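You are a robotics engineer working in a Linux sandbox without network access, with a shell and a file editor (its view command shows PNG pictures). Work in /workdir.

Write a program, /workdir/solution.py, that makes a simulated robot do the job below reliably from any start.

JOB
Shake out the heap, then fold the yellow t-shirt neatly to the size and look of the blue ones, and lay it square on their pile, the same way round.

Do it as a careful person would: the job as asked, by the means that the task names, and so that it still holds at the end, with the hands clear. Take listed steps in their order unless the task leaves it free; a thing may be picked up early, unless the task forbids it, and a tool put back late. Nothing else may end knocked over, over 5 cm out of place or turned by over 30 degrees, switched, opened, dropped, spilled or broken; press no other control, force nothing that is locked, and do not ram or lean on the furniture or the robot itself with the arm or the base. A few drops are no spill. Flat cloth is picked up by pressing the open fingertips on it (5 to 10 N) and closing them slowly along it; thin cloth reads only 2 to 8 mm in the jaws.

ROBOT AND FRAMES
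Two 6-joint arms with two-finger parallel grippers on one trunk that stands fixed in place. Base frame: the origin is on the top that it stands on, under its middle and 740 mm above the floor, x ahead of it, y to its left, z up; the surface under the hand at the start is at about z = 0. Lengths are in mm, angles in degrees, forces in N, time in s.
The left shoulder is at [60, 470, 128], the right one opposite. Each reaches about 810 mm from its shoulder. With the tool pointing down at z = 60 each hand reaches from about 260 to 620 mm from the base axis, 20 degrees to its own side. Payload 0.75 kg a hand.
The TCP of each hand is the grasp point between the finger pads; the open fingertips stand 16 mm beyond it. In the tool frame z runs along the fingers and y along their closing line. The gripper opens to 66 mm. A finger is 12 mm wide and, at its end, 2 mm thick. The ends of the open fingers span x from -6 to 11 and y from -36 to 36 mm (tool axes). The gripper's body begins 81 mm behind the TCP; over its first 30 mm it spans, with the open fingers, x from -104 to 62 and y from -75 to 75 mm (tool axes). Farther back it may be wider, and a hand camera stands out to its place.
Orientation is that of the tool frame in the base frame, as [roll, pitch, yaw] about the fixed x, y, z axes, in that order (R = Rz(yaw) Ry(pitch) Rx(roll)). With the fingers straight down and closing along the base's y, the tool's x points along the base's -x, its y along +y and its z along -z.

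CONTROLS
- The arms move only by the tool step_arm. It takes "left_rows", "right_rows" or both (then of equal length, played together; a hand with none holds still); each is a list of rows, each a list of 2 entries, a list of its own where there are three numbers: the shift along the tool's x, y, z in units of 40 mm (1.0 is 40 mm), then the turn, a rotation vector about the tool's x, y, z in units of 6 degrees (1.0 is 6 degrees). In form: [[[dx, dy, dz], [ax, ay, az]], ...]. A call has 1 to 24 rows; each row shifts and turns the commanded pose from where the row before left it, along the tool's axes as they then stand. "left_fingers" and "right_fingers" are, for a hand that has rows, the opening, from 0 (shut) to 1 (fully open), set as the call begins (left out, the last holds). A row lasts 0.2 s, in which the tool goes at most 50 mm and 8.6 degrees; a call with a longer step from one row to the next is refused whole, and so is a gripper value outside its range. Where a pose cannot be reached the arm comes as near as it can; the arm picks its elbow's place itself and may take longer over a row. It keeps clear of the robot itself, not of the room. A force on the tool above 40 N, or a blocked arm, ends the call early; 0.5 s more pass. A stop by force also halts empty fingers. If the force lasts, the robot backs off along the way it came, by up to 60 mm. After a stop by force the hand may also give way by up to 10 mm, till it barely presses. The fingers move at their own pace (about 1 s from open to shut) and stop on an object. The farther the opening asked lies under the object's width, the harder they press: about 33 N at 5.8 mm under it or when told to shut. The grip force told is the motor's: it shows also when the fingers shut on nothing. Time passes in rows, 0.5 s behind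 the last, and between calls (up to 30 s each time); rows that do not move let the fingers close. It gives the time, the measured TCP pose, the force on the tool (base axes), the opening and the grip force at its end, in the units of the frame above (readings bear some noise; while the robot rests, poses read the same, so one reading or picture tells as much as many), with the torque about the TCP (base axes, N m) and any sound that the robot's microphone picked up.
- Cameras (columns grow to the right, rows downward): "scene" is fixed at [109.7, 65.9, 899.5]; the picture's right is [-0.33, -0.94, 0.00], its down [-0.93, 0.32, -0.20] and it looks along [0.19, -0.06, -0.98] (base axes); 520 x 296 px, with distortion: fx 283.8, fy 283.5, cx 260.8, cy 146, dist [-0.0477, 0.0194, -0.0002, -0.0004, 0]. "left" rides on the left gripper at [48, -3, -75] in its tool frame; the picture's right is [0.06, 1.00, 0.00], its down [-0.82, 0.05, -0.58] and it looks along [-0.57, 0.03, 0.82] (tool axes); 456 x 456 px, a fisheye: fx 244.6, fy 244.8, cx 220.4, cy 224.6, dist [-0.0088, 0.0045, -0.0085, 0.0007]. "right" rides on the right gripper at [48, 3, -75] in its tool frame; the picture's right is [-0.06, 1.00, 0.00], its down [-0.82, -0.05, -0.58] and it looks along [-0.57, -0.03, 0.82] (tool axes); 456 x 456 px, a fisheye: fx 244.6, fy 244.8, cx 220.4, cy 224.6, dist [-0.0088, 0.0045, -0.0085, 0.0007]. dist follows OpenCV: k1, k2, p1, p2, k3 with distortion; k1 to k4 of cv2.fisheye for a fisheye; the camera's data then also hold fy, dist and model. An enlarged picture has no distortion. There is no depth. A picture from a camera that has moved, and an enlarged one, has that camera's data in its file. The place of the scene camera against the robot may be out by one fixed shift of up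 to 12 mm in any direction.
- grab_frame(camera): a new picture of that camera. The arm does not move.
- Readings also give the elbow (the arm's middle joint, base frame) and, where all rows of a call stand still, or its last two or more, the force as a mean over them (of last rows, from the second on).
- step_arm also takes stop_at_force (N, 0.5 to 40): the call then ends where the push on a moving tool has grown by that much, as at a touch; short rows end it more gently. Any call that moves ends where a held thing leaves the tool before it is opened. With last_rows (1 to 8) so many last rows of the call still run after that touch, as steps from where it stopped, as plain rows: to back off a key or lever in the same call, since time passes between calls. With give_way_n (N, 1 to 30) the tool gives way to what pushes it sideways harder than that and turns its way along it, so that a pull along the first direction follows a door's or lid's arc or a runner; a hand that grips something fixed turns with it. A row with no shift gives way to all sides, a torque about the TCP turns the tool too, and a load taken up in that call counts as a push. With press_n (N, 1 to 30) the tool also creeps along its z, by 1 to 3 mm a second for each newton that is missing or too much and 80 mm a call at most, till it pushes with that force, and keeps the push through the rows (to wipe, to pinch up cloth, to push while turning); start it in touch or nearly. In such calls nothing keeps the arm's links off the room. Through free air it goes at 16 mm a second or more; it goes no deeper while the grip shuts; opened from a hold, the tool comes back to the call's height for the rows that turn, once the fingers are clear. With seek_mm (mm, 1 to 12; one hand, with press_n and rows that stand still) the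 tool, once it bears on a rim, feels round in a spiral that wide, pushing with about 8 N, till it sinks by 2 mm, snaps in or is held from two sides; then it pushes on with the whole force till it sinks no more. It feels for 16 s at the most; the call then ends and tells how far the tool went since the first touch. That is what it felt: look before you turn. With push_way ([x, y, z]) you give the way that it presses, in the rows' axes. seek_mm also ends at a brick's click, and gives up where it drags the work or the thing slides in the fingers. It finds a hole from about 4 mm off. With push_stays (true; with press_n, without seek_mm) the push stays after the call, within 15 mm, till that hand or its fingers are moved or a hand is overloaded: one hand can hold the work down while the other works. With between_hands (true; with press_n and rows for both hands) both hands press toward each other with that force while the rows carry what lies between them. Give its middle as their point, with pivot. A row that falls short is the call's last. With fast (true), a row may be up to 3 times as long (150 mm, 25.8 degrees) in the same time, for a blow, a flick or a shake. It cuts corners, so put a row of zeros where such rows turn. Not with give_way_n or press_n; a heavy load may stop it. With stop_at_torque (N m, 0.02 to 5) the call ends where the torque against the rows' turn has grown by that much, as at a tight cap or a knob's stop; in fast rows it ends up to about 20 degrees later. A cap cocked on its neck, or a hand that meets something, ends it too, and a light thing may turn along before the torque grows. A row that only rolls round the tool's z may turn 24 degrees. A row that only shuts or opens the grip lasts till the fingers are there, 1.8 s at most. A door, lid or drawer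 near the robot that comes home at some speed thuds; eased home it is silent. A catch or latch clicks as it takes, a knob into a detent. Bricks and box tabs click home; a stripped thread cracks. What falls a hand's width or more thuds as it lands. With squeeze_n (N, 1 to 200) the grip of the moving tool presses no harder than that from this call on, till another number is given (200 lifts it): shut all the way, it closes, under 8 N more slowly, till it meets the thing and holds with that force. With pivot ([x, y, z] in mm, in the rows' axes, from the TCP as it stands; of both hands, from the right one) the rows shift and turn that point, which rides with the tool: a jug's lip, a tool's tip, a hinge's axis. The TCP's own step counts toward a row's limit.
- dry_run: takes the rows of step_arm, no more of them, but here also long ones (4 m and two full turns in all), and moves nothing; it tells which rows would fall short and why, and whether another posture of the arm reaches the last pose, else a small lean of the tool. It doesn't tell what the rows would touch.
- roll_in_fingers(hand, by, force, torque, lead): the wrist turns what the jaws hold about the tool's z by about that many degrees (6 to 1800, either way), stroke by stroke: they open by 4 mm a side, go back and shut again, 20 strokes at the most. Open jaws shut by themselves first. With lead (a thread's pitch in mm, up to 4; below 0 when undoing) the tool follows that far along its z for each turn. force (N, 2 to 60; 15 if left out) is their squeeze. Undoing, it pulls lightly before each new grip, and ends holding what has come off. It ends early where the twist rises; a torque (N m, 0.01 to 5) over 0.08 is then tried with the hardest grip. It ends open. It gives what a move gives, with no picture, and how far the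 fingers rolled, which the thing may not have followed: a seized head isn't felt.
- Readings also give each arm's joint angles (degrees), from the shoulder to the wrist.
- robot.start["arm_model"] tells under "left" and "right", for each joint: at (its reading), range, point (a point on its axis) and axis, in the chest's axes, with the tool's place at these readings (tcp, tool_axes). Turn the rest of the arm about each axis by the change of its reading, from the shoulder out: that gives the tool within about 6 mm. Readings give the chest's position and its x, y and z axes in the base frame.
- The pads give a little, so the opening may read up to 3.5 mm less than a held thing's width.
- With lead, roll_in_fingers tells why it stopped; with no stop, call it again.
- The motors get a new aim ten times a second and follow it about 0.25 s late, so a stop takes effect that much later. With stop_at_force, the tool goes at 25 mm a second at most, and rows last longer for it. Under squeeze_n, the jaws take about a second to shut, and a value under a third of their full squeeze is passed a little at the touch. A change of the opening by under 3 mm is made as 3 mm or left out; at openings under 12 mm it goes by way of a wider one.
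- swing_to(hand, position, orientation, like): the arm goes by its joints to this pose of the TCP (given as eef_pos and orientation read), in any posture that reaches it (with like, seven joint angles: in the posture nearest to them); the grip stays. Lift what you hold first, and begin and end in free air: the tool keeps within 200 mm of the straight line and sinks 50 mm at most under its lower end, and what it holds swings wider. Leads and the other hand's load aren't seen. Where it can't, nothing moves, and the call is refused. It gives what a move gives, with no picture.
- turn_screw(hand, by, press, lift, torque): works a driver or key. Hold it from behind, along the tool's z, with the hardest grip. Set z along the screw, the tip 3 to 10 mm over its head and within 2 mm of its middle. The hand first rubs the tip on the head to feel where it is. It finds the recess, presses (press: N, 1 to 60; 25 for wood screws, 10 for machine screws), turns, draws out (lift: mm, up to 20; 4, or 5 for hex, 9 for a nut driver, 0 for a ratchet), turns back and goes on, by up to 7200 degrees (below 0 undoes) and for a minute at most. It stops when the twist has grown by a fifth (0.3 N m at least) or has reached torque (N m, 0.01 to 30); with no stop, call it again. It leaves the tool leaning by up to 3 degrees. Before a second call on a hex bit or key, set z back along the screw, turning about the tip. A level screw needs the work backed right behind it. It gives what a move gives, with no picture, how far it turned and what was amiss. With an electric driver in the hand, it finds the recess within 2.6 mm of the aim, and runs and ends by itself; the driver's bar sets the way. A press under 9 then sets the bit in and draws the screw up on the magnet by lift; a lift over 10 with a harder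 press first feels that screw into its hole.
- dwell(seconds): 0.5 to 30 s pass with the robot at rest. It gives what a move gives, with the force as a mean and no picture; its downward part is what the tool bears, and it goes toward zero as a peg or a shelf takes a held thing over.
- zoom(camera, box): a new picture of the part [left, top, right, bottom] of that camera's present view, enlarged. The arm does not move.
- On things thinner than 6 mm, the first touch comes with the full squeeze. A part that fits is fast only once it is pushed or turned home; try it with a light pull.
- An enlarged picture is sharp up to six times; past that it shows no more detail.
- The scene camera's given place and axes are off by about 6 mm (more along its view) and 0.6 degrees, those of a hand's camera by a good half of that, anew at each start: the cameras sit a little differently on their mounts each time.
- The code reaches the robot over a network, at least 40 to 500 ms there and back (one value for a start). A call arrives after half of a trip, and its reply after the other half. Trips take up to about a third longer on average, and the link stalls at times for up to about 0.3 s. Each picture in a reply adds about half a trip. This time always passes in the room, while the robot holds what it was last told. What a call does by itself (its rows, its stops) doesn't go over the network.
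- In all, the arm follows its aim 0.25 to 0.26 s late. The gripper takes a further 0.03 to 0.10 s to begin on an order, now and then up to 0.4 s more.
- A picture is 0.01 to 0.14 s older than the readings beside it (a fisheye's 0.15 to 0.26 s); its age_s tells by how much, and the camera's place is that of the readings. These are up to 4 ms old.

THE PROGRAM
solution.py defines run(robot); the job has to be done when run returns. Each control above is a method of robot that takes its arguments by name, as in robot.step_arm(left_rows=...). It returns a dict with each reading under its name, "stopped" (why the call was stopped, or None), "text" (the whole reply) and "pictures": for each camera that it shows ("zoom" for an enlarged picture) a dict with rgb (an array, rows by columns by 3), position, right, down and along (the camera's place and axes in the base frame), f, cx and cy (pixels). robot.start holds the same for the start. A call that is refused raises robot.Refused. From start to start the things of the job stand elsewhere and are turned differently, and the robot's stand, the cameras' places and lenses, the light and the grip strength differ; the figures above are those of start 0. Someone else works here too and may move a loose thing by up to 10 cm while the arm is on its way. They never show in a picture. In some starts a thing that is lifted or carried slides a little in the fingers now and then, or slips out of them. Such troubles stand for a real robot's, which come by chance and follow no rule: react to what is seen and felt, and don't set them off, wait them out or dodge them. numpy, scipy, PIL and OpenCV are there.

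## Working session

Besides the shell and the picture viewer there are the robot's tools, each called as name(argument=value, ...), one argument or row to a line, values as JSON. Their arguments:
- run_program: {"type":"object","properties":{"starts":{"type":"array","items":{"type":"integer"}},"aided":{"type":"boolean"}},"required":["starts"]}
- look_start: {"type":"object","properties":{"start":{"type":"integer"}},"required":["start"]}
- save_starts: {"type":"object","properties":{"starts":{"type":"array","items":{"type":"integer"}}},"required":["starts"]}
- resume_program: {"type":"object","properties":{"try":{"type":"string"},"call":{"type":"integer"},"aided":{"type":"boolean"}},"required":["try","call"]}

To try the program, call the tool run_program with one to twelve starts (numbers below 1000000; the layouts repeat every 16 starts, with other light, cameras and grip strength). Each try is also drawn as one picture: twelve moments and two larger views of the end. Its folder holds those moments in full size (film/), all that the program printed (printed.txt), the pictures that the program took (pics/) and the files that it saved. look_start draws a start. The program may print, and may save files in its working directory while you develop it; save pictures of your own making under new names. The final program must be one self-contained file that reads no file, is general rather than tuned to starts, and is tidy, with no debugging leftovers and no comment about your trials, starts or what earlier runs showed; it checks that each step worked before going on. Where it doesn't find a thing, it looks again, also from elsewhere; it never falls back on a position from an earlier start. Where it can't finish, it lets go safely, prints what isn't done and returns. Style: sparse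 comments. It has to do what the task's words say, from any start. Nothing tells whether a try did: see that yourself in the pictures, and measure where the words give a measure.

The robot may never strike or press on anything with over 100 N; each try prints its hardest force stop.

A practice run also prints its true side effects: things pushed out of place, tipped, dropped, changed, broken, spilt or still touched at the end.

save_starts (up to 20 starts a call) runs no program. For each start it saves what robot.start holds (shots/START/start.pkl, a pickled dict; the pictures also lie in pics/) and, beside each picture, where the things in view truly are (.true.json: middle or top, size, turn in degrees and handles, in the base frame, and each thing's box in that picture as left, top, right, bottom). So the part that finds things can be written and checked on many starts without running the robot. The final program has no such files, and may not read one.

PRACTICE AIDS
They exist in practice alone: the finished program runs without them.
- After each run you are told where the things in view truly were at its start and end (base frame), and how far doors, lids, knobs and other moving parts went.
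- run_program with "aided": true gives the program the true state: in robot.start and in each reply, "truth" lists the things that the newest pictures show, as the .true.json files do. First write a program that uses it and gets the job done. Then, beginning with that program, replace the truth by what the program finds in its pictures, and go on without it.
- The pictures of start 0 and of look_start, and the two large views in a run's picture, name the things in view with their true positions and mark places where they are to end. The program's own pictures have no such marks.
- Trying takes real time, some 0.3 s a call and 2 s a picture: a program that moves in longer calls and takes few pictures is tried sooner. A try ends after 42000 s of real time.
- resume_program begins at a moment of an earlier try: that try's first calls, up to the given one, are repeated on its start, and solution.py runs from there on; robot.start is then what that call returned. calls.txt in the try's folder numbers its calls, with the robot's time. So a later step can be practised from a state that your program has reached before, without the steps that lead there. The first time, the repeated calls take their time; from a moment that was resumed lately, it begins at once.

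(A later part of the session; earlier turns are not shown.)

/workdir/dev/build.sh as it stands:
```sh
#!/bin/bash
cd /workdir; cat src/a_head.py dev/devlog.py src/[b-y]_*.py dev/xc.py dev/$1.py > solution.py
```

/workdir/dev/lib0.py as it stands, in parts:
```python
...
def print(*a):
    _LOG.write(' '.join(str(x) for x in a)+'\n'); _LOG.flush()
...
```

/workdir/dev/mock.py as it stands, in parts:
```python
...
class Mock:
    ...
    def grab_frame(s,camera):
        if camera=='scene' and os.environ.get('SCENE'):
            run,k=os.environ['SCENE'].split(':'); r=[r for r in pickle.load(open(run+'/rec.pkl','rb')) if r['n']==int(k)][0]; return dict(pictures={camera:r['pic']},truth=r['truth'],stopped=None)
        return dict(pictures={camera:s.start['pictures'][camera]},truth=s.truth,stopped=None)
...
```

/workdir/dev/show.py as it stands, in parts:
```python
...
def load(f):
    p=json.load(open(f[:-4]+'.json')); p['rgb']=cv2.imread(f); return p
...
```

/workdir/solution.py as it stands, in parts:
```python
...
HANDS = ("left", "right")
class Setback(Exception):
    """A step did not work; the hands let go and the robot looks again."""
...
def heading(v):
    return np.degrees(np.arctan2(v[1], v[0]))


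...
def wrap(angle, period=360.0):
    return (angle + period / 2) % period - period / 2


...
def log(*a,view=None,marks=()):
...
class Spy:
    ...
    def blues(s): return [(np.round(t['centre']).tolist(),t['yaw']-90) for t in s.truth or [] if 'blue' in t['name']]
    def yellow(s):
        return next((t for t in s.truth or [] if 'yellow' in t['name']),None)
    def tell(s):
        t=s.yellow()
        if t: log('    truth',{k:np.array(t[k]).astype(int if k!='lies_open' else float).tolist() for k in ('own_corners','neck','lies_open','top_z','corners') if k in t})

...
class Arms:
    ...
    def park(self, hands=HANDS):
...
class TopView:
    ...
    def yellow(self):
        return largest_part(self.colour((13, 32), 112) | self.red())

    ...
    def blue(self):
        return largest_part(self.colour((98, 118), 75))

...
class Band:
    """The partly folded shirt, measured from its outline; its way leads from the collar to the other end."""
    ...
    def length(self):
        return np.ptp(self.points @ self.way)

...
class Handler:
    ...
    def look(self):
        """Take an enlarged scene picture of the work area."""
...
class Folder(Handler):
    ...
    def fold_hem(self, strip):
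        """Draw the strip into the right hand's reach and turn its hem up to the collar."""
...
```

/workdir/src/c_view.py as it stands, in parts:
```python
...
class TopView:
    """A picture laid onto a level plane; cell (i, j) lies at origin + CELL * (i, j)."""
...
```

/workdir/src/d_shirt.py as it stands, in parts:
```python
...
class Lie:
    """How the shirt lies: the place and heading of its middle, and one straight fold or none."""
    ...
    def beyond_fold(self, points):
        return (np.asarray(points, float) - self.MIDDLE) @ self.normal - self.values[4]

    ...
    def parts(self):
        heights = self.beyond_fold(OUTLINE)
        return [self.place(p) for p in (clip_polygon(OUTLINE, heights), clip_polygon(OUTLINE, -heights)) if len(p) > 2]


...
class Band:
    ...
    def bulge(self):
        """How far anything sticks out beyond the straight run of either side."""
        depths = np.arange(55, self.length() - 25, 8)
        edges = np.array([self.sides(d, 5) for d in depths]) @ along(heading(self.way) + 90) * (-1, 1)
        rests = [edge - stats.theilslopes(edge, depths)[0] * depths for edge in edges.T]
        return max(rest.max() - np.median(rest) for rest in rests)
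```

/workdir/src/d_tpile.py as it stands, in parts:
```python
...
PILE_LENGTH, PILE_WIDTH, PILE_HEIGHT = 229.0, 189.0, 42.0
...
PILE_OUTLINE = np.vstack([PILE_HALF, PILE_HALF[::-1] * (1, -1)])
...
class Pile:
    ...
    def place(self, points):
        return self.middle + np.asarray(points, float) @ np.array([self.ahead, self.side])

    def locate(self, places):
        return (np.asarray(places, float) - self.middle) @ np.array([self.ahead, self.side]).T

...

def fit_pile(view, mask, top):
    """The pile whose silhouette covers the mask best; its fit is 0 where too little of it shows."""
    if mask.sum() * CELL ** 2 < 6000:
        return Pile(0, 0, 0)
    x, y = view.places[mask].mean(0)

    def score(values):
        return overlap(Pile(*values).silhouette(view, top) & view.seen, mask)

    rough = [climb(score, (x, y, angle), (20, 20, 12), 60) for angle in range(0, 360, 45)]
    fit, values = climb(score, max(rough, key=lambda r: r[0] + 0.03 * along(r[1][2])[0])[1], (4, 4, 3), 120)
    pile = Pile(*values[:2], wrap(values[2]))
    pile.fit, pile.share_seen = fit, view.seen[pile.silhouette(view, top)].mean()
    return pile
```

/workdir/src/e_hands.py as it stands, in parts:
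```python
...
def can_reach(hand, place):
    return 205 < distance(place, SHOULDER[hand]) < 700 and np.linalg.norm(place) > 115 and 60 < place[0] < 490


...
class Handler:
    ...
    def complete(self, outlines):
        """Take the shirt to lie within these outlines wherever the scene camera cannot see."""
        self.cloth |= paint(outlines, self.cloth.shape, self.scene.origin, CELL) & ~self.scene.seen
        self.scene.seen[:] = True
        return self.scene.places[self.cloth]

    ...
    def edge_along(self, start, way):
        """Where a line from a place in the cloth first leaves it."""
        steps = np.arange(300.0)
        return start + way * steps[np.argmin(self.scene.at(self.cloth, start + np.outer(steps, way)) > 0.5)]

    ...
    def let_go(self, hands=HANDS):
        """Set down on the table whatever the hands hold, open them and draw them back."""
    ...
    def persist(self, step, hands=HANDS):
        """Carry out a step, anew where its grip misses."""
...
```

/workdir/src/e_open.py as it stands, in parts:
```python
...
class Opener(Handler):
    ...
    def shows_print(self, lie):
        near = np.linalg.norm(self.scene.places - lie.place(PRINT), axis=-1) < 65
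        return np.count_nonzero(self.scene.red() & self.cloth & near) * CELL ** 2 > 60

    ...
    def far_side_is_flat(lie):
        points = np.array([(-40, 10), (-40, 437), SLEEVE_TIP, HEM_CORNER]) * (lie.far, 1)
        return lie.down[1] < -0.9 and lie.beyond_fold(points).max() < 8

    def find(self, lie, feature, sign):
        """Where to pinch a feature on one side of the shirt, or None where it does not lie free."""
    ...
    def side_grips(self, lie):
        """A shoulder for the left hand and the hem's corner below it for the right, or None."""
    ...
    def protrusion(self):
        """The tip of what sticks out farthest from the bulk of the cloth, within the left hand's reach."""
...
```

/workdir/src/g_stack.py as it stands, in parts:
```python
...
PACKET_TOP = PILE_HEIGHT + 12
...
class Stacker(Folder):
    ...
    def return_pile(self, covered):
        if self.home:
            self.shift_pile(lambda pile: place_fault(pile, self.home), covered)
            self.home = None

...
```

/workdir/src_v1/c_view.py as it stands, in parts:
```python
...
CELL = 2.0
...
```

```bash
cd /workdir && cat src/f_*.py src/g_*.py && cat dev/devlog.py dev/xc.py dev/mock.py dev/vs.py dev/zoomv.py dev/x13.py
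```

```text
# ---------------------------------------------------------------- folding

# The strip tapers, so that its sides overlap at the hem and stay tucked in.
STRIP_WIDTHS = ((70, 192.0), (400, 145.0))
COLLAR_LINE = 190.0


class Folder(Opener):
    """Folds the face-down shirt into a packet."""

    def fold_far_side(self):
        """Turn the far sleeve and side onto the back; gives the outline that the strip should have."""
        arms, lie = self.arms, self.open_out()
        out, down = lie.across * lie.far, lie.down
        line = []
        for depth, width in STRIP_WIDTHS:
            middle = lie.place((0, depth))
            line.append(middle + out * np.clip(width - distance(middle, self.edge_along(middle, -out)), 56, 108))
        normal = along(heading(line[1] - line[0]) + 90)

        cuff, sleeve = 0.79 * down - 0.61 * out, 0.61 * down + 0.79 * out
        tip = self.inside(lie.place(SLEEVE_TIP * (lie.far, 1)), 0)
        places = {"left": self.edge_along(tip - 24 * sleeve + 20 * cuff, -cuff) + 2 * cuff,
                  "right": self.edge_along(lie.place((lie.far * 100, 420)), out) - 2 * out}
        shifts = {"left": 14 * cuff, "right": -14 * out}
        self.pinch({h: (places[h], heading(shifts[h]) + 90) for h in HANDS}, 0.45, shifts=shifts)

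        ways = {}
        for hand, slack in (("left", 20), ("right", 12)):
            start, across = arms.tip(hand)[:2], 2 * (places[hand] + shifts[hand] - line[0]) @ normal - slack
            end = places[hand] + shifts[hand] - normal * across
            ways[hand] = [(*start + (end - start) * k, 16 + 0.425 * across * z)
                          for k, z in ((0.1, 0.5), (0.35, 1), (0.62, 1), (0.87, 0.52), (1, 0))]
        arms.move(ways, {"left": arms.yaw["left"] - 104, "right": arms.yaw["right"]}, pace=36)
        self.release({"left": -25 * (0.79 * down + 0.61 * out), "right": -25 * out}, 0.35)
        arms.park()
        body = lie.parts()[0]
        return clip_polygon(body, (body - line[0]) @ normal)

    def fold_hem(self, outline):
        """Draw the strip into the right hand's reach and turn its hem up to the collar."""
        arms = self.arms
        self.look()
        strip = Band(self.complete([outline]), np.array([0.0, -1.0]))
        log("strip", round(strip.length()), [round(strip.width(t)) for t in (70, 220, 400)], round(strip.bulge(), 1), view=self.scene); self.robot.tell()
        if strip.length() < 415 or strip.bulge() > 15 or any(abs(strip.width(d) + 5 - w) > 18 for d, w in STRIP_WIDTHS):
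            raise Setback("the sides are not folded neatly")

        down = strip.way
        self.clamp({"right": self.edge_along(strip.middle(390), down)}, -down,
                   {"right": wrap(heading(down) + 90) + 180}, {"right": -12 * down}, 30, 0, 3)
        start = arms.tip("right")[:2]
        top = np.array([max(start[0], 275), start[1] + 62 - max(strip.middle(16)[1] - COLLAR_LINE, 20)])
        arms.move({"right": [(*start + (top - start) * k, z) for k, z in ((0.2, 60), (0.5, 120), (1, 180))]}, pace=30)

        points = self.look()
        chest = Band(points[points @ down < np.min(points @ down) + 220], down).middle(70)
        down = unit(top - chest)
        target = self.edge_along(chest, -down) + 20 * down
        log("dragged", target.round(), round(heading(down)), view=self.scene, marks=[target])
        arms.move({"right": [(*top + (target - top) * k, z)
                             for k, z in ((0.3, 175), (0.55, 150), (0.8, 95), (0.95, 48), (1, 22))]},
                  {"right": arms.yaw["right"] + wrap(heading(down) - heading(strip.way))}, leans=UPRIGHT, pace=30)
        self.release({"right": -26 * down}, 0.4)
        arms.park()

    def packet(self):
        packet = Band(self.look(), np.array([0.0, -1.0]))
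        log("half", round(packet.length()), [round(packet.width(t)) for t in (70, packet.length() - 40)], round(packet.bulge(), 1), round(heading(packet.way)), view=self.scene); self.robot.tell()
        if abs(packet.length() - 226) > 20 or not 150 < packet.width(packet.length() - 40) < 200:
            raise Setback("the hem is not folded up neatly")
        return packet


# ---------------------------------------------------------------- stacking

SPLAY = 27.0
PACKET_TOP = PILE_HEIGHT + 12


def reach_fault(pile, corners):
    """How far the pile is from where both hands reach over it, clear of the mast and of the packet's corners."""
    far, near = pile.place((95, 60)), pile.place((-105, 60))
    excess = (distance(far, SHOULDER["left"]) - 660, distance(near, SHOULDER["left"]) - 660,
              145 - (near + 98 * pile.side)[0], PILE_WIDTH / 2 + 50 - pile.locate(corners)[:, 1].min(),
              pile.middle[0] - 335, 2 * (abs(pile.angle - 5) - 15))
    return np.linalg.norm(np.maximum(excess, 0)) / 22


def place_fault(pile, home):
    return np.linalg.norm([*pile.middle - home.middle, 2.2 * wrap(pile.angle - home.angle)]) / 27


class Stacker(Folder):
    """Slides the pile to where both hands reach it, lays the packet on it and slides it back."""

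    home = None

    def find_pile(self, covered=False):
        def fit(view):
            pile = fit_pile(view, view.blue() | (view.yellow() & covered), PILE_HEIGHT + 22 * covered)
            if covered:
                pile.turn_to(wrap(pile.angle, 180))
            log("pile", pile.middle.round(), round(pile.angle), round(pile.fit, 3), round(pile.share_seen, 2), self.robot.blues(), view=view, marks=[pile.place(PILE_OUTLINE)])
            return pile

        pile = fit(self.scene_view(PILE_AREA, 34.0))
        for place in ((370, -380), (400, -250)):
            if pile.fit < 0.8 or pile.share_seen < 0.6:
                pile = fit(self.wide_view("right", place, PILE_AREA, 34.0))
        if pile.fit < 0.7:
            raise Setback("the pile of blue shirts is not in sight")
        return pile

    def push_pile(self, pile, way, length, turn):
        """Slide the pile along an arc with the right hand's open fingertips against its lowest shirt."""
        arms = self.arms
        touch = np.radians(turn) / length * 86 ** 2 * along(way - 90) - PUSH_REACH[way] * along(way)
        track = [pile.pushed(way, length * k, turn * k).place(touch) for k in np.linspace(0, 1, 7)]
        first, last = along(pile.angle + way), along(pile.angle + way + turn)
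        start = track[0] - 38 * first
        yaw = free_yaw("right", track[3], heading(-first - last)) - turn / 2
        log("push", way, length, round(turn))
        arms.move({"right": [(*start, 140), (*start, 100)]}, {"right": yaw}, 1.0, leans={"right": first * 28})
        self.check_pile(pile)
        arms.move({"right": [(*start, 9), (*track[0] - 10 * first, 6)]}, pace=30)
        arms.move({"right": [(*place, 6) for place in track[1:]]}, {"right": yaw + turn}, leans={"right": last * 28},
                  pace=24)
        arms.move({"right": [(*track[-1] - 18 * last, 10), (*track[-1] - 34 * last, 140)]})
        arms.park()

    def check_pile(self, pile):
        view = self.scene_view(PILE_AREA, 34.0)
        if has_moved(ndimage.binary_dilation(pile.silhouette(view, PILE_HEIGHT), iterations=7), view.blue()):
            raise Miss("the pile has been moved")

    def shift_pile(self, fault, covered=False):
        """Push the pile until its fault is small; gives its pose."""
        for _ in range(6):
            pile = self.find_pile(covered)
            if fault(pile) < 1:
                return pile
            first = self.home is None
            self.home = self.home or pile
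            try:
                self.push_pile(pile, *pile.best_push(fault))
            except Setback as trouble:
                print("Pushing again:", trouble); log("SETBACK", trouble)
                if first and isinstance(trouble, Miss):
                    self.home = None
                self.let_go()
        raise Setback("the pile cannot be slid into place")

    def return_pile(self, covered):
        if self.home:
            self.shift_pile(lambda pile: place_fault(pile, self.home), covered)
            self.home = None

    def stack(self):
        """Turn the packet face up onto the pile; gives the pile's pose."""
        packet = self.packet()
        corners = packet.sides(packet.length() - 20) + 20 * packet.way
        pile = self.shift_pile(lambda p: reach_fault(p, corners))
        packet = self.packet()
        self.carry(packet, heading(-packet.way), 0, pile, (0, 0))
        return pile

    def carry(self, packet, first, floor, pile, correction):
        """Lift the packet by the corners of its fold, facing one way at first, and draw it onto the pile."""
        arms, down, length = self.arms, packet.way, packet.length()
        middle, half = packet.middle(length - 40), packet.width(length - 40) / 2 - 20
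        last = first + wrap(pile.angle - first)

        def splay(angle, tilt=0.0):
            return {h: along(angle - 90 * sign) * SPLAY - down * tilt for h, sign in SIDES.items()}

        def both(stations):
            return {h: [(*place + along(angle + 90) * sign * half, z) for place, angle, z in stations]
                    for h, sign in SIDES.items()}

        edges = {h: self.edge_along(way[0][:2], down) for h, way in both([(middle, first, 0)]).items()}
        self.clamp(edges, -down, dict.fromkeys(HANDS, first - 90), splay(first, 12), 32, floor, 8)
        snap(self, HANDS, "fold")
        held, hang = np.mean([arms.tip(h)[:2] for h in HANDS], axis=0), length - 22
        high, end = PILE_HEIGHT + hang + 26, np.array([length / 2 - 13, 0]) + correction
        arms.move(both([(held - down * k, first, z) for k, z in ((5, floor + 60), (25, floor + 0.7 * hang), (55, high))]),
                  leans=splay(first), pace=36)
        start, above = held - down * 55, pile.place(end - (hang + 2, 0))
        arms.move(both([(start + (above - start) * k, first + (last - first) * k, high)
                        for k in np.linspace(0.2, 1, 5)]), dict.fromkeys(HANDS, last - 90),
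                  leans=splay(last), pace=36, rest=3)
        self.check_hold(HANDS)
        self.check_pile(pile); self.robot.tell()
        arms.move(both([(pile.place(end - (hang * k, 0)), last, PILE_HEIGHT + 8 + hang * z)
                        for k, z in ((0.98, 0.97), (0.79, 0.92), (0.56, 0.78), (0.29, 0.52), (0.07, 0.2), (0, 0.03))]),
                  pace=26)
        self.release(dict.fromkeys(HANDS, 26 * pile.ahead), 0.45)
        arms.move({h: [arms.tip(h, True) + (-40, 90 * sign, 60)] for h, sign in SIDES.items()})
        arms.park()
import os,time,pickle
_LOG=open('log.txt','a'); _N=[0]; _REC=[]
START=int(os.getcwd().split('start')[-1])
def log(*a,view=None,marks=()):
    if view is not None:
        _N[0]+=1; im=view.rgb[...,::-1].copy(); im[~view.seen]//=3; k=2 if im.shape[0]<200 else 1
        im=cv2.resize(im,None,fx=k,fy=k)
        for m in marks:
            q=((np.atleast_2d(m)[:,:2]-view.origin)/CELL*k)[:,::-1].round().astype(int)
            if len(q)==1: cv2.circle(im,tuple(q[0].tolist()),3,(255,0,0),-1)
            else: cv2.polylines(im,[q],True,(255,0,0),1)
        cv2.imwrite(f'v{_N[0]:02d}_{a[0]}.png',im[::-1,::-1]); a=(f'<v{_N[0]:02d}>',)+a
    _LOG.write(' '.join(str(x) for x in a)+'\n'); _LOG.flush()
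class Spy:
    def __init__(s,robot):
        s.robot=robot; s.start=robot.start; s.Refused=robot.Refused; s.n=0; s.truth=robot.start.get('truth'); s.t0=time.time(); s.last=dict(robot.start)
    def __getattr__(s,name):
        f=getattr(s.robot,name)
        def call(**k):
            t=time.time(); r=f(**k); s.n+=1
            if r.get('truth'): s.truth=r['truth']
            if name=='step_arm':
                s.last=r; hs=[h for h in HANDS if h+'_rows' in k]
                o=f"  [{s.n} t={r['time_s']} +{time.time()-t:.0f}] {len(k[hs[0]+'_rows'])}r {'P' if 'press_n' in k else ''}{'F' if k.get('fast') else ''}"
                for h in hs: o+=f" {h[0].upper()}{np.round(r[h+'_eef_pos']).astype(int)} F{np.round(r[h+'_force']).astype(int)} w{r[h+'_grip_width']} g{r.get(h+'_grip_force')}"
                log(o, r['stopped'] or '')
            elif r.get('pictures'):
                _REC.append(dict(n=s.n,name=name,k=k,pic=next(iter(r['pictures'].values())),truth=r.get('truth'),v=_N[0],read={a:b for a,b in s.last.items() if 'eef' in a or 'orient' in a}))
                pickle.dump(_REC,open('rec.pkl','wb'))
            return r
        return call
    def blues(s): return [(np.round(t['centre']).tolist(),t['yaw']-90) for t in s.truth or [] if 'blue' in t['name']]
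    def yellow(s):
        return next((t for t in s.truth or [] if 'yellow' in t['name']),None)
    def tell(s):
        t=s.yellow()
        if t: log('    truth',{k:np.array(t[k]).astype(int if k!='lies_open' else float).tolist() for k in ('own_corners','neck','lies_open','top_z','corners') if k in t})
def see(H,tag,polys=()):
    P=H.look(); log(tag,'area',int(len(P)*4/100),view=H.scene,marks=polys); H.robot.tell(); return P
def begin(robot,offsets):
    H=Folder(Spy(robot))
    for h,o in zip(HANDS,offsets): H.arms.offset[h]=np.array(o,float)
    return H
def edge_along(H,start,way):
    t=np.arange(0,300,1.); inside=H.scene.at(H.cloth,start+t[:,None]*way)>.5
    return start+way*t[np.argmin(inside)]
def true_pile(H):
    pile=max((t for t in H.robot.truth if 'blue' in t['name']),key=lambda t:t['centre'][2]); return np.array(pile['centre'][:2]),along(pile['yaw']-90)
def pile_view(H,pc,n):
    A=H.arms; A.move({'right':[A.tip('right')+(0,0,70),(*(pc+n*40),270)]},{'right':heading(n)},fingers=1.,rest=1)
    log('pile',pc,n,view=H.hand_look('right',(pc[0]-190,pc[0]+190,pc[1]-190,pc[1]+190),50)); H.robot.tell()
PC,PN=np.array([323.,-369]),along(-18)
def snap(H,hands,tag):
    for h in hands:
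        p=H.robot.grab_frame(camera=h)['pictures'][h]; _N[0]+=1; cv2.imwrite(f'v{_N[0]:02d}_grip_{tag}.png',p['rgb'][100:400,70:370,::-1])
def lie_now(H,tag):
    H.look(); L=fit_lie(H.scene,H.cloth,False); log(tag,L.values.round(1),round(L.fit,3),view=H.scene,marks=L.parts()); H.robot.tell(); return L
def far_of(L): return 1 if L.across[0]>0 else -1

def judge(H,P,tag):
    u,v,_=project(H.whole,[(*P.place((i*170,j*150)),40) for i in (-1,1) for j in (-1,1)]); r,c=H.whole['rgb'].shape[:2]
    V=TopView(H.robot.zoom(camera='scene',box=np.clip([u.min(),v.min(),u.max(),v.max()],0,[c,r]*2).astype(int).tolist())['pictures']['zoom'],(P.middle[0]-170,P.middle[0]+170,P.middle[1]-170,P.middle[1]+170),50.)
    q=P.locate(V.places[V.yellow()]); log(tag,q.min(0).round(),q.max(0).round(),H.robot.blues(),view=V,marks=[P.place(PILE_OUTLINE)]); H.robot.tell()
MOCK='mock' in os.getcwd()
import sys,pickle,json,numpy as np,importlib.util,os,time
from scipy.spatial.transform import Rotation as Rot
src=open('/workdir/dev/lib0.py').read().split('class Rig')[0]; exec(src)
class Mock:
    class Refused(Exception): pass
    def __init__(s,n=0):
        s.start=pickle.load(open(f'/workdir/shots/{n}/start.pkl','rb')); s.r={k:v for k,v in s.start.items() if k!='pictures'}
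        s.truth=json.load(open(f'/workdir/shots/{n}/pics/000_scene.true.json'))['things']; s.start['truth']=s.truth; s.r['truth']=s.truth
        s.c={h:(np.array(s.r[h+'_eef_pos'],float),Rot.from_euler('xyz',s.r[h+'_orientation'],degrees=True)) for h in HANDS}; s.t=0; s.n=0
    def step_arm(s,**k):
        s.n+=1; assert s.n<900
        L={len(k[h+'_rows']) for h in HANDS if h+'_rows' in k}; assert len(L)==1 and 1<=min(L)<=24,L
        s.t+=0.7+0.2*min(L); m=3 if k.get('fast') else 1
        for h in HANDS:
            p,R=s.c[h]
            for i,(d,a) in enumerate(k.get(h+'_rows',[])):
                assert np.linalg.norm(d)*40<=50*m and np.linalg.norm(a)*6<=8.6*m,(d,a)
                p=p+R.apply(d)*40; R=R*Rot.from_rotvec(np.array(a)*6,degrees=True); q=joints(h,p,R.as_matrix())
                if not(170<q['D']<600 and q['q2']<68 and -100<q['q6']<122 and abs(q['q7'])<172): print('MOCK unreachable',s.n,h,i,p.round(),{a:round(b) for a,b in q.items()})
            if 'press_n' in k and h+'_rows' in k and p[2]<45: p=np.array([p[0],p[1],16.])
            s.c[h]=(p,R); s.r[h+'_eef_pos']=p.tolist(); s.r[h+'_orientation']=R.as_euler('xyz',degrees=True).tolist()
            s.r[h+'_force']=[0,0,11 if 'press_n' in k else 0]
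            if h+'_fingers' in k: s.r[h+'_grip_width']=max(3.5,66*k[h+'_fingers'])
        s.r['time_s']=round(s.t,1)
        return dict(s.r,stopped=None,text='')
    def dwell(s,seconds): return dict(s.r,stopped=None,text='')
    def grab_frame(s,camera):
        if camera=='scene' and os.environ.get('SCENE'):
            run,k=os.environ['SCENE'].split(':'); r=[r for r in pickle.load(open(run+'/rec.pkl','rb')) if r['n']==int(k)][0]; return dict(pictures={camera:r['pic']},truth=r['truth'],stopped=None)
        return dict(pictures={camera:s.start['pictures'][camera]},truth=s.truth,stopped=None)
    def zoom(s,camera,box):
        if SEQ:
            import glob
            run,st,v=(SEQ.pop(0) if len(SEQ)>1 else SEQ[0]).split(':'); R=pickle.load(open(glob.glob('/workdir/runs/%03d_start%s'%(int(run),st))[0]+'/rec.pkl','rb'))
            r=[r for r in R if r['v']==int(v)-1 and r['name']=='zoom'][-1]; return dict(pictures={'zoom':r['pic']},truth=r['truth'],stopped=None)
        return dict(pictures={'zoom':s.start['pictures'][camera]},truth=s.truth,stopped=None)
SEQ=sys.argv[2:]
if __name__=='__main__':
    n=int(sys.argv[1]) if len(sys.argv)>1 else 0
    d=f'/workdir/tmp/mock_start{n}'; os.makedirs(d,exist_ok=True); os.chdir(d); open('log.txt','w')
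    sp=importlib.util.spec_from_file_location('sol','/workdir/solution.py'); M=importlib.util.module_from_spec(sp); sp.loader.exec_module(M)
    M.register=lambda *a:(np.zeros(2),1.0)
    r=Mock(n); t=time.time(); M.run(r); print('mock done',r.n,'calls',round(r.t),'s; cpu',round(time.time()-t,1))
import sys,glob,cv2,numpy as np,os,re
# usage: vs.py run [starts|all] [regex] [height]
run=sys.argv[1]
if run=='last': run=sorted(glob.glob('/workdir/runs/*'))[-1].split('/')[-1][:3]
ds=sorted(glob.glob('/workdir/runs/%03d_*'%int(run)),key=lambda d:int(d.split('start')[-1]))
if len(sys.argv)>2 and sys.argv[2]!='all': ds=[d for d in ds if d.split('start')[-1] in sys.argv[2].split(',')]
pat=sys.argv[3] if len(sys.argv)>3 else '.'; h=int(sys.argv[4]) if len(sys.argv)>4 else 260
sl=sys.argv[5] if len(sys.argv)>5 else ':'
W=1990; rows=[]; row=[]; w=0
for d in ds:
    fs=[f for f in sorted(glob.glob(d+'/v[0-9]*.png')) if re.search(pat,os.path.basename(f))]; fs=eval('fs[%s]'%sl)
    for f in fs:
        im=cv2.imread(f)
        if im.shape[:2]==(340,440): im=im[15:315,25:395]
        im=cv2.resize(im,(int(im.shape[1]*h/im.shape[0]),h),interpolation=cv2.INTER_AREA)
        cv2.putText(im,d.split('start')[-1]+' '+os.path.basename(f)[1:-4],(3,13),0,0.45,(0,0,255),1,cv2.LINE_AA)
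        if w+im.shape[1]>W: rows.append(row); row=[]; w=0
        row.append(im); w+=im.shape[1]
    if len(sys.argv)>6 and row: rows.append(row); row=[]; w=0
if row: rows.append(row)
rows=[np.hstack(r) for r in rows]; W=max(r.shape[1] for r in rows)
im=np.vstack([np.pad(r,((0,2),(0,W-r.shape[1]),(0,0))) for r in rows]); cv2.imwrite('/workdir/tmp/m.png',im); print(im.shape)
import sys,pickle,glob,cv2,numpy as np
for f in ('a_head','c_view'): exec(open(f'/workdir/src/{f}.py').read())
CELL=0.6
# usage: zoomv.py run:start:v[:half] ...   enlarged top views around the yellow shirt
ims=[]
for a in sys.argv[1:]:
    run,st,v,*r=a.split(':'); R=pickle.load(open('/workdir/runs/%03d_start%s/rec.pkl'%(int(run),st),'rb'))
    p=[x for x in R if x['v']==int(v)-1][-1]['pic']; V=TopView(p,(-50,600,-560,500),10.); c=V.places[V.yellow()]; c=(c.min(0)+c.max(0))/2; h=int(r[0]) if r else 140
    im=TopView(p,(c[0]-h,c[0]+h,c[1]-h,c[1]+h),10.).rgb[::-1,::-1,::-1]; im=cv2.resize(im,(480,480),interpolation=cv2.INTER_AREA); cv2.putText(im,a,(3,15),0,.55,(0,0,255),1,cv2.LINE_AA); ims.append(im)
n=min(4,len(ims))
while len(ims)%n: ims.append(np.zeros_like(ims[0]))
cv2.imwrite('/workdir/tmp/m.png',np.vstack([np.hstack(ims[i:i+n]) for i in range(0,len(ims),n)]))
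def run(robot):
    H=begin(robot,[(2,1,3.9),(7,-3,2.6)]); A=H.arms
    K=H.band(along(-83)); log('half',K.length(),[round(K.width(t)) for t in (70,190)],heading(K.way),view=H.scene); H.robot.tell()
    home=H.find_pile(); goal=Pile(290,K.points[:,1].min()-125,8); push=home.best_push(goal,(45,8,14)); H.push_pile(home,*push)
    P=home.pushed(*push) if MOCK else H.find_pile(); H.stack(K,P); judge(H,P,'laid')
    for part in (.55,1):
        if not MOCK: P=H.find_pile(True)
        l,t=P.best_push(home,(30,30,18)); H.push_pile(P,l*part,t*part); P=P.pushed(l*part,t*part)
    H.find_pile(True); judge(H,home,'end')
```

```bash
cd /workdir && python3 - <<'E'
import re
p='src/g_stack.py'; s=open(p).read()
s=s.replace('''    home = None

    def find_pile(self, covered=False):
        def fit(view):
            pile = fit_pile(view, view.blue() | (view.yellow() & covered), PILE_HEIGHT + 22 * covered)
            if covered:
                pile.turn_to(wrap(pile.angle, 180))
''','''    home = pile = None

    def find_pile(self, covered=False):
        def fit(view):
            if covered:
                pile = fit_pile(view, view.blue() | view.yellow(), PILE_HEIGHT + 22, self.pile.angle + np.r_[-40, 0, 40])
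            else:
                pile = fit_pile(view, view.blue(), PILE_HEIGHT, range(0, 360, 45))
''')
s=s.replace('''            raise Setback("the pile of blue shirts is not in sight")
        return pile
''','''            raise Setback("the pile of blue shirts is not in sight")
        self.pile = pile
        return pile
''')
open(p,'w').write(s)
p='src/d_tpile.py'; s=open(p).read()
s=s.replace("def fit_pile(view, mask, top):","def fit_pile(view, mask, top, angles):").replace("for angle in range(0, 360, 45)]","for angle in angles]")
open(p,'w').write(s)
E
cat > src/h_job.py <<'E'


# ---------------------------------------------------------------- the job

ROUNDS = 1


class Job(Stacker):
    def misfit(self, pile):
        """The largest distance of an edge of the laid shirt from the pile's, and how far anything sticks out."""
        shirt = Band(self.look(PACKET_TOP), pile.ahead)
        depths = pile.locate(shirt.points)[:, 0]
        sides = np.array([pile.locate(shirt.sides(depth))[:, 1] for depth in (70, shirt.length() - 30)])
        errors = np.r_[(sides - np.array([-1, 1]) * (PILE_WIDTH / 2 - 3)).ravel(), depths.min() + 114, depths.max() - 112]
        log("laid", errors.round(), round(shirt.bulge(), 1), round(wrap(heading(shirt.way) - pile.angle), 1), self.robot.blues(), view=self.scene, marks=[pile.place(PILE_OUTLINE)]); self.robot.tell()
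        return np.abs(errors).max(), shirt.bulge()

    def attempt(self):
        pile = self.find_pile()
        self.hem_line = np.clip(pile.place(PILE_OUTLINE)[:, 1].max() + 48, -170, -95)
        outline = self.persist(self.fold_far_side)
        self.persist(lambda: self.fold_hem(outline))
        pile = self.persist(self.stack)
        self.misfit(pile)
        self.return_pile(True)

    def do(self):
        self.arms.park()
        for _ in range(ROUNDS):
            try:
                return self.attempt()
            except Setback as trouble:
                print("Starting over:", trouble); log("SETBACK", trouble)
                self.let_go()
E
cat > dev/xc.py <<'E'
def snap(H,hands,tag):
    for h in hands:
        p=H.robot.grab_frame(camera=h)['pictures'][h]; _N[0]+=1; cv2.imwrite(f'v{_N[0]:02d}_grip_{tag}.png',p['rgb'][100:400,70:370,::-1])
MOCK='mock' in os.getcwd()
def begin(robot,offsets):
    H=Job(Spy(robot))
    for h,o in zip(HANDS,offsets): H.arms.offset[h]=np.array(o,float)
    return H
E
cat > dev/x14.py <<'E'
def run(robot):
    Job(Spy(robot)).do()
E
dev/build.sh x14 && python3 -m pyflakes solution.py 2>/dev/null | head; python3 -m py_compile solution.py; cat tmp/lv.py; ls runs | tr '\n' ' '
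```

```text
import pickle,sys
for f in ('a_head','b_arms','c_view','d_shirt'): exec(open(f'/workdir/src/{f}.py').read())
ims=[]
for name,pic,v,fit,T in pickle.load(open('tmp/lies.pkl','rb')):
    V=TopView(pic,(0,560,-240,460)); L=Lie(*v); im=V.rgb[...,::-1].copy()
    for p in L.parts(): cv2.polylines(im,[((p-V.origin)/CELL)[:,::-1].round().astype(int)],True,(255,0,0),2)
    C=np.array(T['own_corners'])[:,:2]; M=L.place([HEM_CORNER,HEM_CORNER*(-1,1),SLEEVE_TIP*(-1,1),SLEEVE_TIP]); e=min(np.linalg.norm(C-M[o],axis=1).max() for o in ([0,1,2,3],[1,0,3,2]))
    im=cv2.resize(im[::-1,::-1],None,fx=.56,fy=.56,interpolation=cv2.INTER_AREA); cv2.putText(im,f'{name[1:]} {fit:.2f} e{e:.0f}',(3,13),0,.45,(0,0,255),1); ims.append(im)
while len(ims)%10: ims.append(ims[0]*0)
cv2.imwrite('tmp/m.png',np.vstack([np.hstack(ims[i:i+10]) for i in range(0,len(ims),10)]))
002_start1 003_start0 004_start0 005_start0 006_start0 006_start1 006_start10 006_start11 006_start2 006_start3 006_start4 006_start5 006_start6 006_start7 006_start8 006_start9 007_start0 007_start1 007_start14 007_start2 007_start3 007_start6 008_start7 009_start7 011_start7 012_start0 013_start12 014_start0 014_start10 014_start12 014_start13 014_start15 014_start2 014_start3 014_start4 014_start5 014_start7 014_start8 014_start9 015_start12 016_start12 017_start0 018_start12 019_start12 020_start12 021_start12 022_start12 023_start12 024_start12 025_start12 026_start12 027_start12 028_start12 029_start12 
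```

```bash
cd /workdir && cat > tmp/plan.py <<'E'
import pickle,sys,os
src=''.join(open(f'/workdir/src/{f}').read() for f in sorted(os.listdir('/workdir/src')) if f.endswith('.py'))
def log(*a,**k): pass
exec(src)
ims=[]
for name,pic,v,fit,T in pickle.load(open('tmp/lies.pkl','rb')):
    H=Job.__new__(Job); H.scene=V=TopView(pic); H.cloth=V.yellow(); L=Lie(*v); L.fit=fit
    if fit>.85: H.complete(L.parts())
    flat=fit>.935 and H.far_side_is_flat(L); up=H.shows_print(L); marks=[]
    grips=H.side_grips(L) if fit>.78 else None
    if flat and not up and np.abs(L.beyond_fold(FOLD_LINE*(-L.far,1))).max()<17: what='DONE'
    elif flat and up:
        what='FOLD'; top,hem=L.place(FOLD_LINE*(L.far,1)); marks=[H.edge_along(top+25*L.down,-L.down)+17*L.down,H.edge_along(hem-25*L.down,L.down)-14*L.down]
    elif grips: what='SIDE'; marks=list(grips.values())
    else:
        sl=[H.find(L,MID_SLEEVE,s) for s in (1,-1)] if fit>.78 else []; sl=[p for p in sl if p is not None and can_reach('left',p)]
        what='TRAILs' if sl else 'TRAILp'; marks=[max(sl,key=lambda p:p[0]) if sl else H.protrusion()]
    im=V.rgb[...,::-1].copy()
    for p in L.parts(): cv2.polylines(im,[((p-V.origin)/CELL)[:,::-1].round().astype(int)],True,(255,0,0),1)
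    for m,c in zip(marks,((0,0,255),(0,140,0))): cv2.circle(im,tuple(((m-V.origin)/CELL)[::-1].round().astype(int).tolist()),7,c,-1)
    im=cv2.resize(im[::-1,::-1][10:290,10:380],None,fx=.535,fy=.535,interpolation=cv2.INTER_AREA); cv2.putText(im,f'{name[1:]} {fit:.2f} {what}',(3,13),0,.42,(0,0,255),1); ims.append(im)
while len(ims)%10: ims.append(ims[0]*0)
cv2.imwrite('tmp/m.png',np.vstack([np.hstack(ims[i:i+10]) for i in range(0,len(ims),10)]))
E
python3 tmp/plan.py
```

```text
(no output)
```

View /workdir/tmp/m.png

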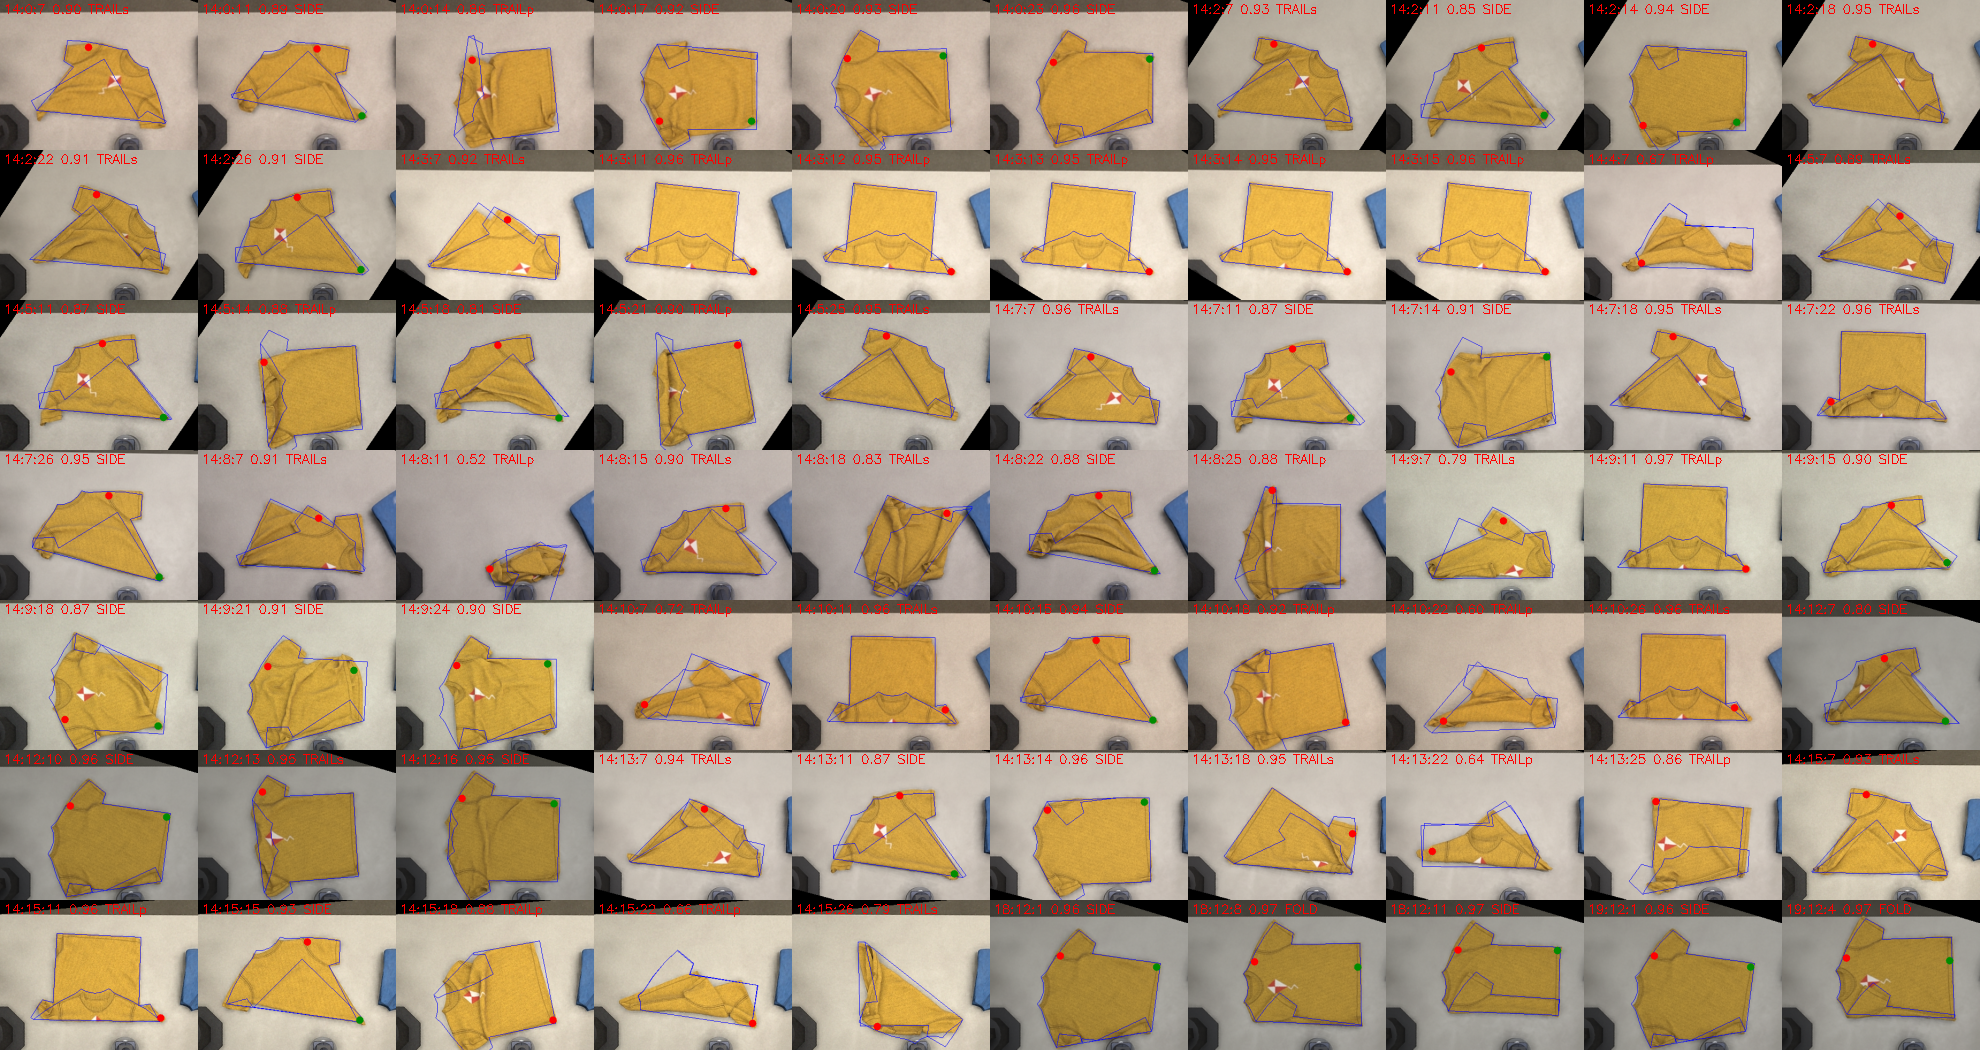

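```bash
cd /workdir && for r in 018 020 021 027 028 029; do echo == $r; grep '<v' runs/${r}_start12/log.txt | grep -v sight | cut -c1-110; done; grep '<v' runs/014_start12/log.txt | grep -v sight | cut -c1-100
```

```text
== 018
<v01> flat area 1343
<v05> tested area 1373
<v08> front area 1329
<v11> one area 1159
<v12> one area 1159
<v15> side area 754
<v18> half area 350
<v20> pile [ 323. -369.] [ 0.95105652 -0.30901699]
== 020
<v01> one area 1159
<v06> side area 756
<v11> half area 358
<v15> pile [ 323. -369.] [ 0.95105652 -0.30901699]
== 021
<v01> one [ 2.313e+02  4.920e+01  2.688e+02 -2.000e-01  9.370e+01] 0.968
<v04> side area 717
<v07> held
<v08> half area 377
<v13> hang
<v16> handover
<v17> pile [ 323. -369.] [ 0.95105652 -0.30901699]
== 027
<v01> one [ 2.313e+02  4.920e+01  2.688e+02 -2.000e-01  9.370e+01] 0.968
<v04> side area 725
<v07> dragged area 724
<v08> half area 409
<v09> pile [ 315. -380.] -19 0.963 0.95 [(array([ 323., -369.,   31.]), -18.0), (array([ 313., -370.,   10.]),
<v13> up
<v16> laid1
<v17> laid [-134. -104.] [94. 79.] [(array([ 323., -369.,   31.]), -18.0), (array([ 313., -370.,   10.]), -21.
== 028
<v03> strip 442.6942792245692 [188, 171, 160]
<v05> dragged [233. 168.] -82.3622718552808 -82.05956835749049
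<v06> half 226.16404850705152 [186, 175] -82.77822946600855
<v07> pile [ 314. -379.] -19 0.964 [([323.0, -369.0, 31.0], -18.0), ([313.0, -370.0, 10.0], -21.0)]
== 029
<v01> half 226.39845855544033 [186, 175] -82.80683955360004
<v02> pile [ 315. -381.] -19 0.962 [([323.0, -369.0, 31.0], -18.0), ([313.0, -370.0, 10.0], -21.0)]
<v03> pile [ 329. -155.] 9 0.964 [([336.0, -146.0, 31.0], 9.0), ([324.0, -156.0, 10.0], 7.0)]
<v08> hang
<v09> down
<v10> laid [-131. -116.] [119. 102.] [([333.0, -150.0, 31.0], 11.0), ([322.0, -160.0, 10.0], 8.0)]
<v11> pile [ 324. -171.] 11 0.0 [([333.0, -150.0, 31.0], 11.0), ([322.0, -160.0, 10.0], 8.0)]
<v12> pile [ 327. -313.] -2 0.0 [([342.0, -290.0, 31.0], -2.0), ([332.0, -289.0, 10.0], -5.0)]
<v13> pile [ 306. -412.] -16 0.0 [([324.0, -390.0, 31.0], -17.0), ([315.0, -389.0, 10.0], -18.0)]
<v14> end [-126. -132.] [96. 87.] [([324.0, -390.0, 31.0], -17.0), ([315.0, -389.0, 10.0], -18.0)]
<v01> heap area 292
<v03> rope area 494
<v05> rope area 647
<v07> laid area 726
<v10> laid area 1343
<v13> laid area 1277
<v16> laid area 1408
<v19> side area 1044
<v22> side area 704
<v24> half area 398
<v26> pile {'name': 'folded blue t-shirt', 'centre': [323.0, -369.0, 31.0], 'size': [189.0, 229.0, 2
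```

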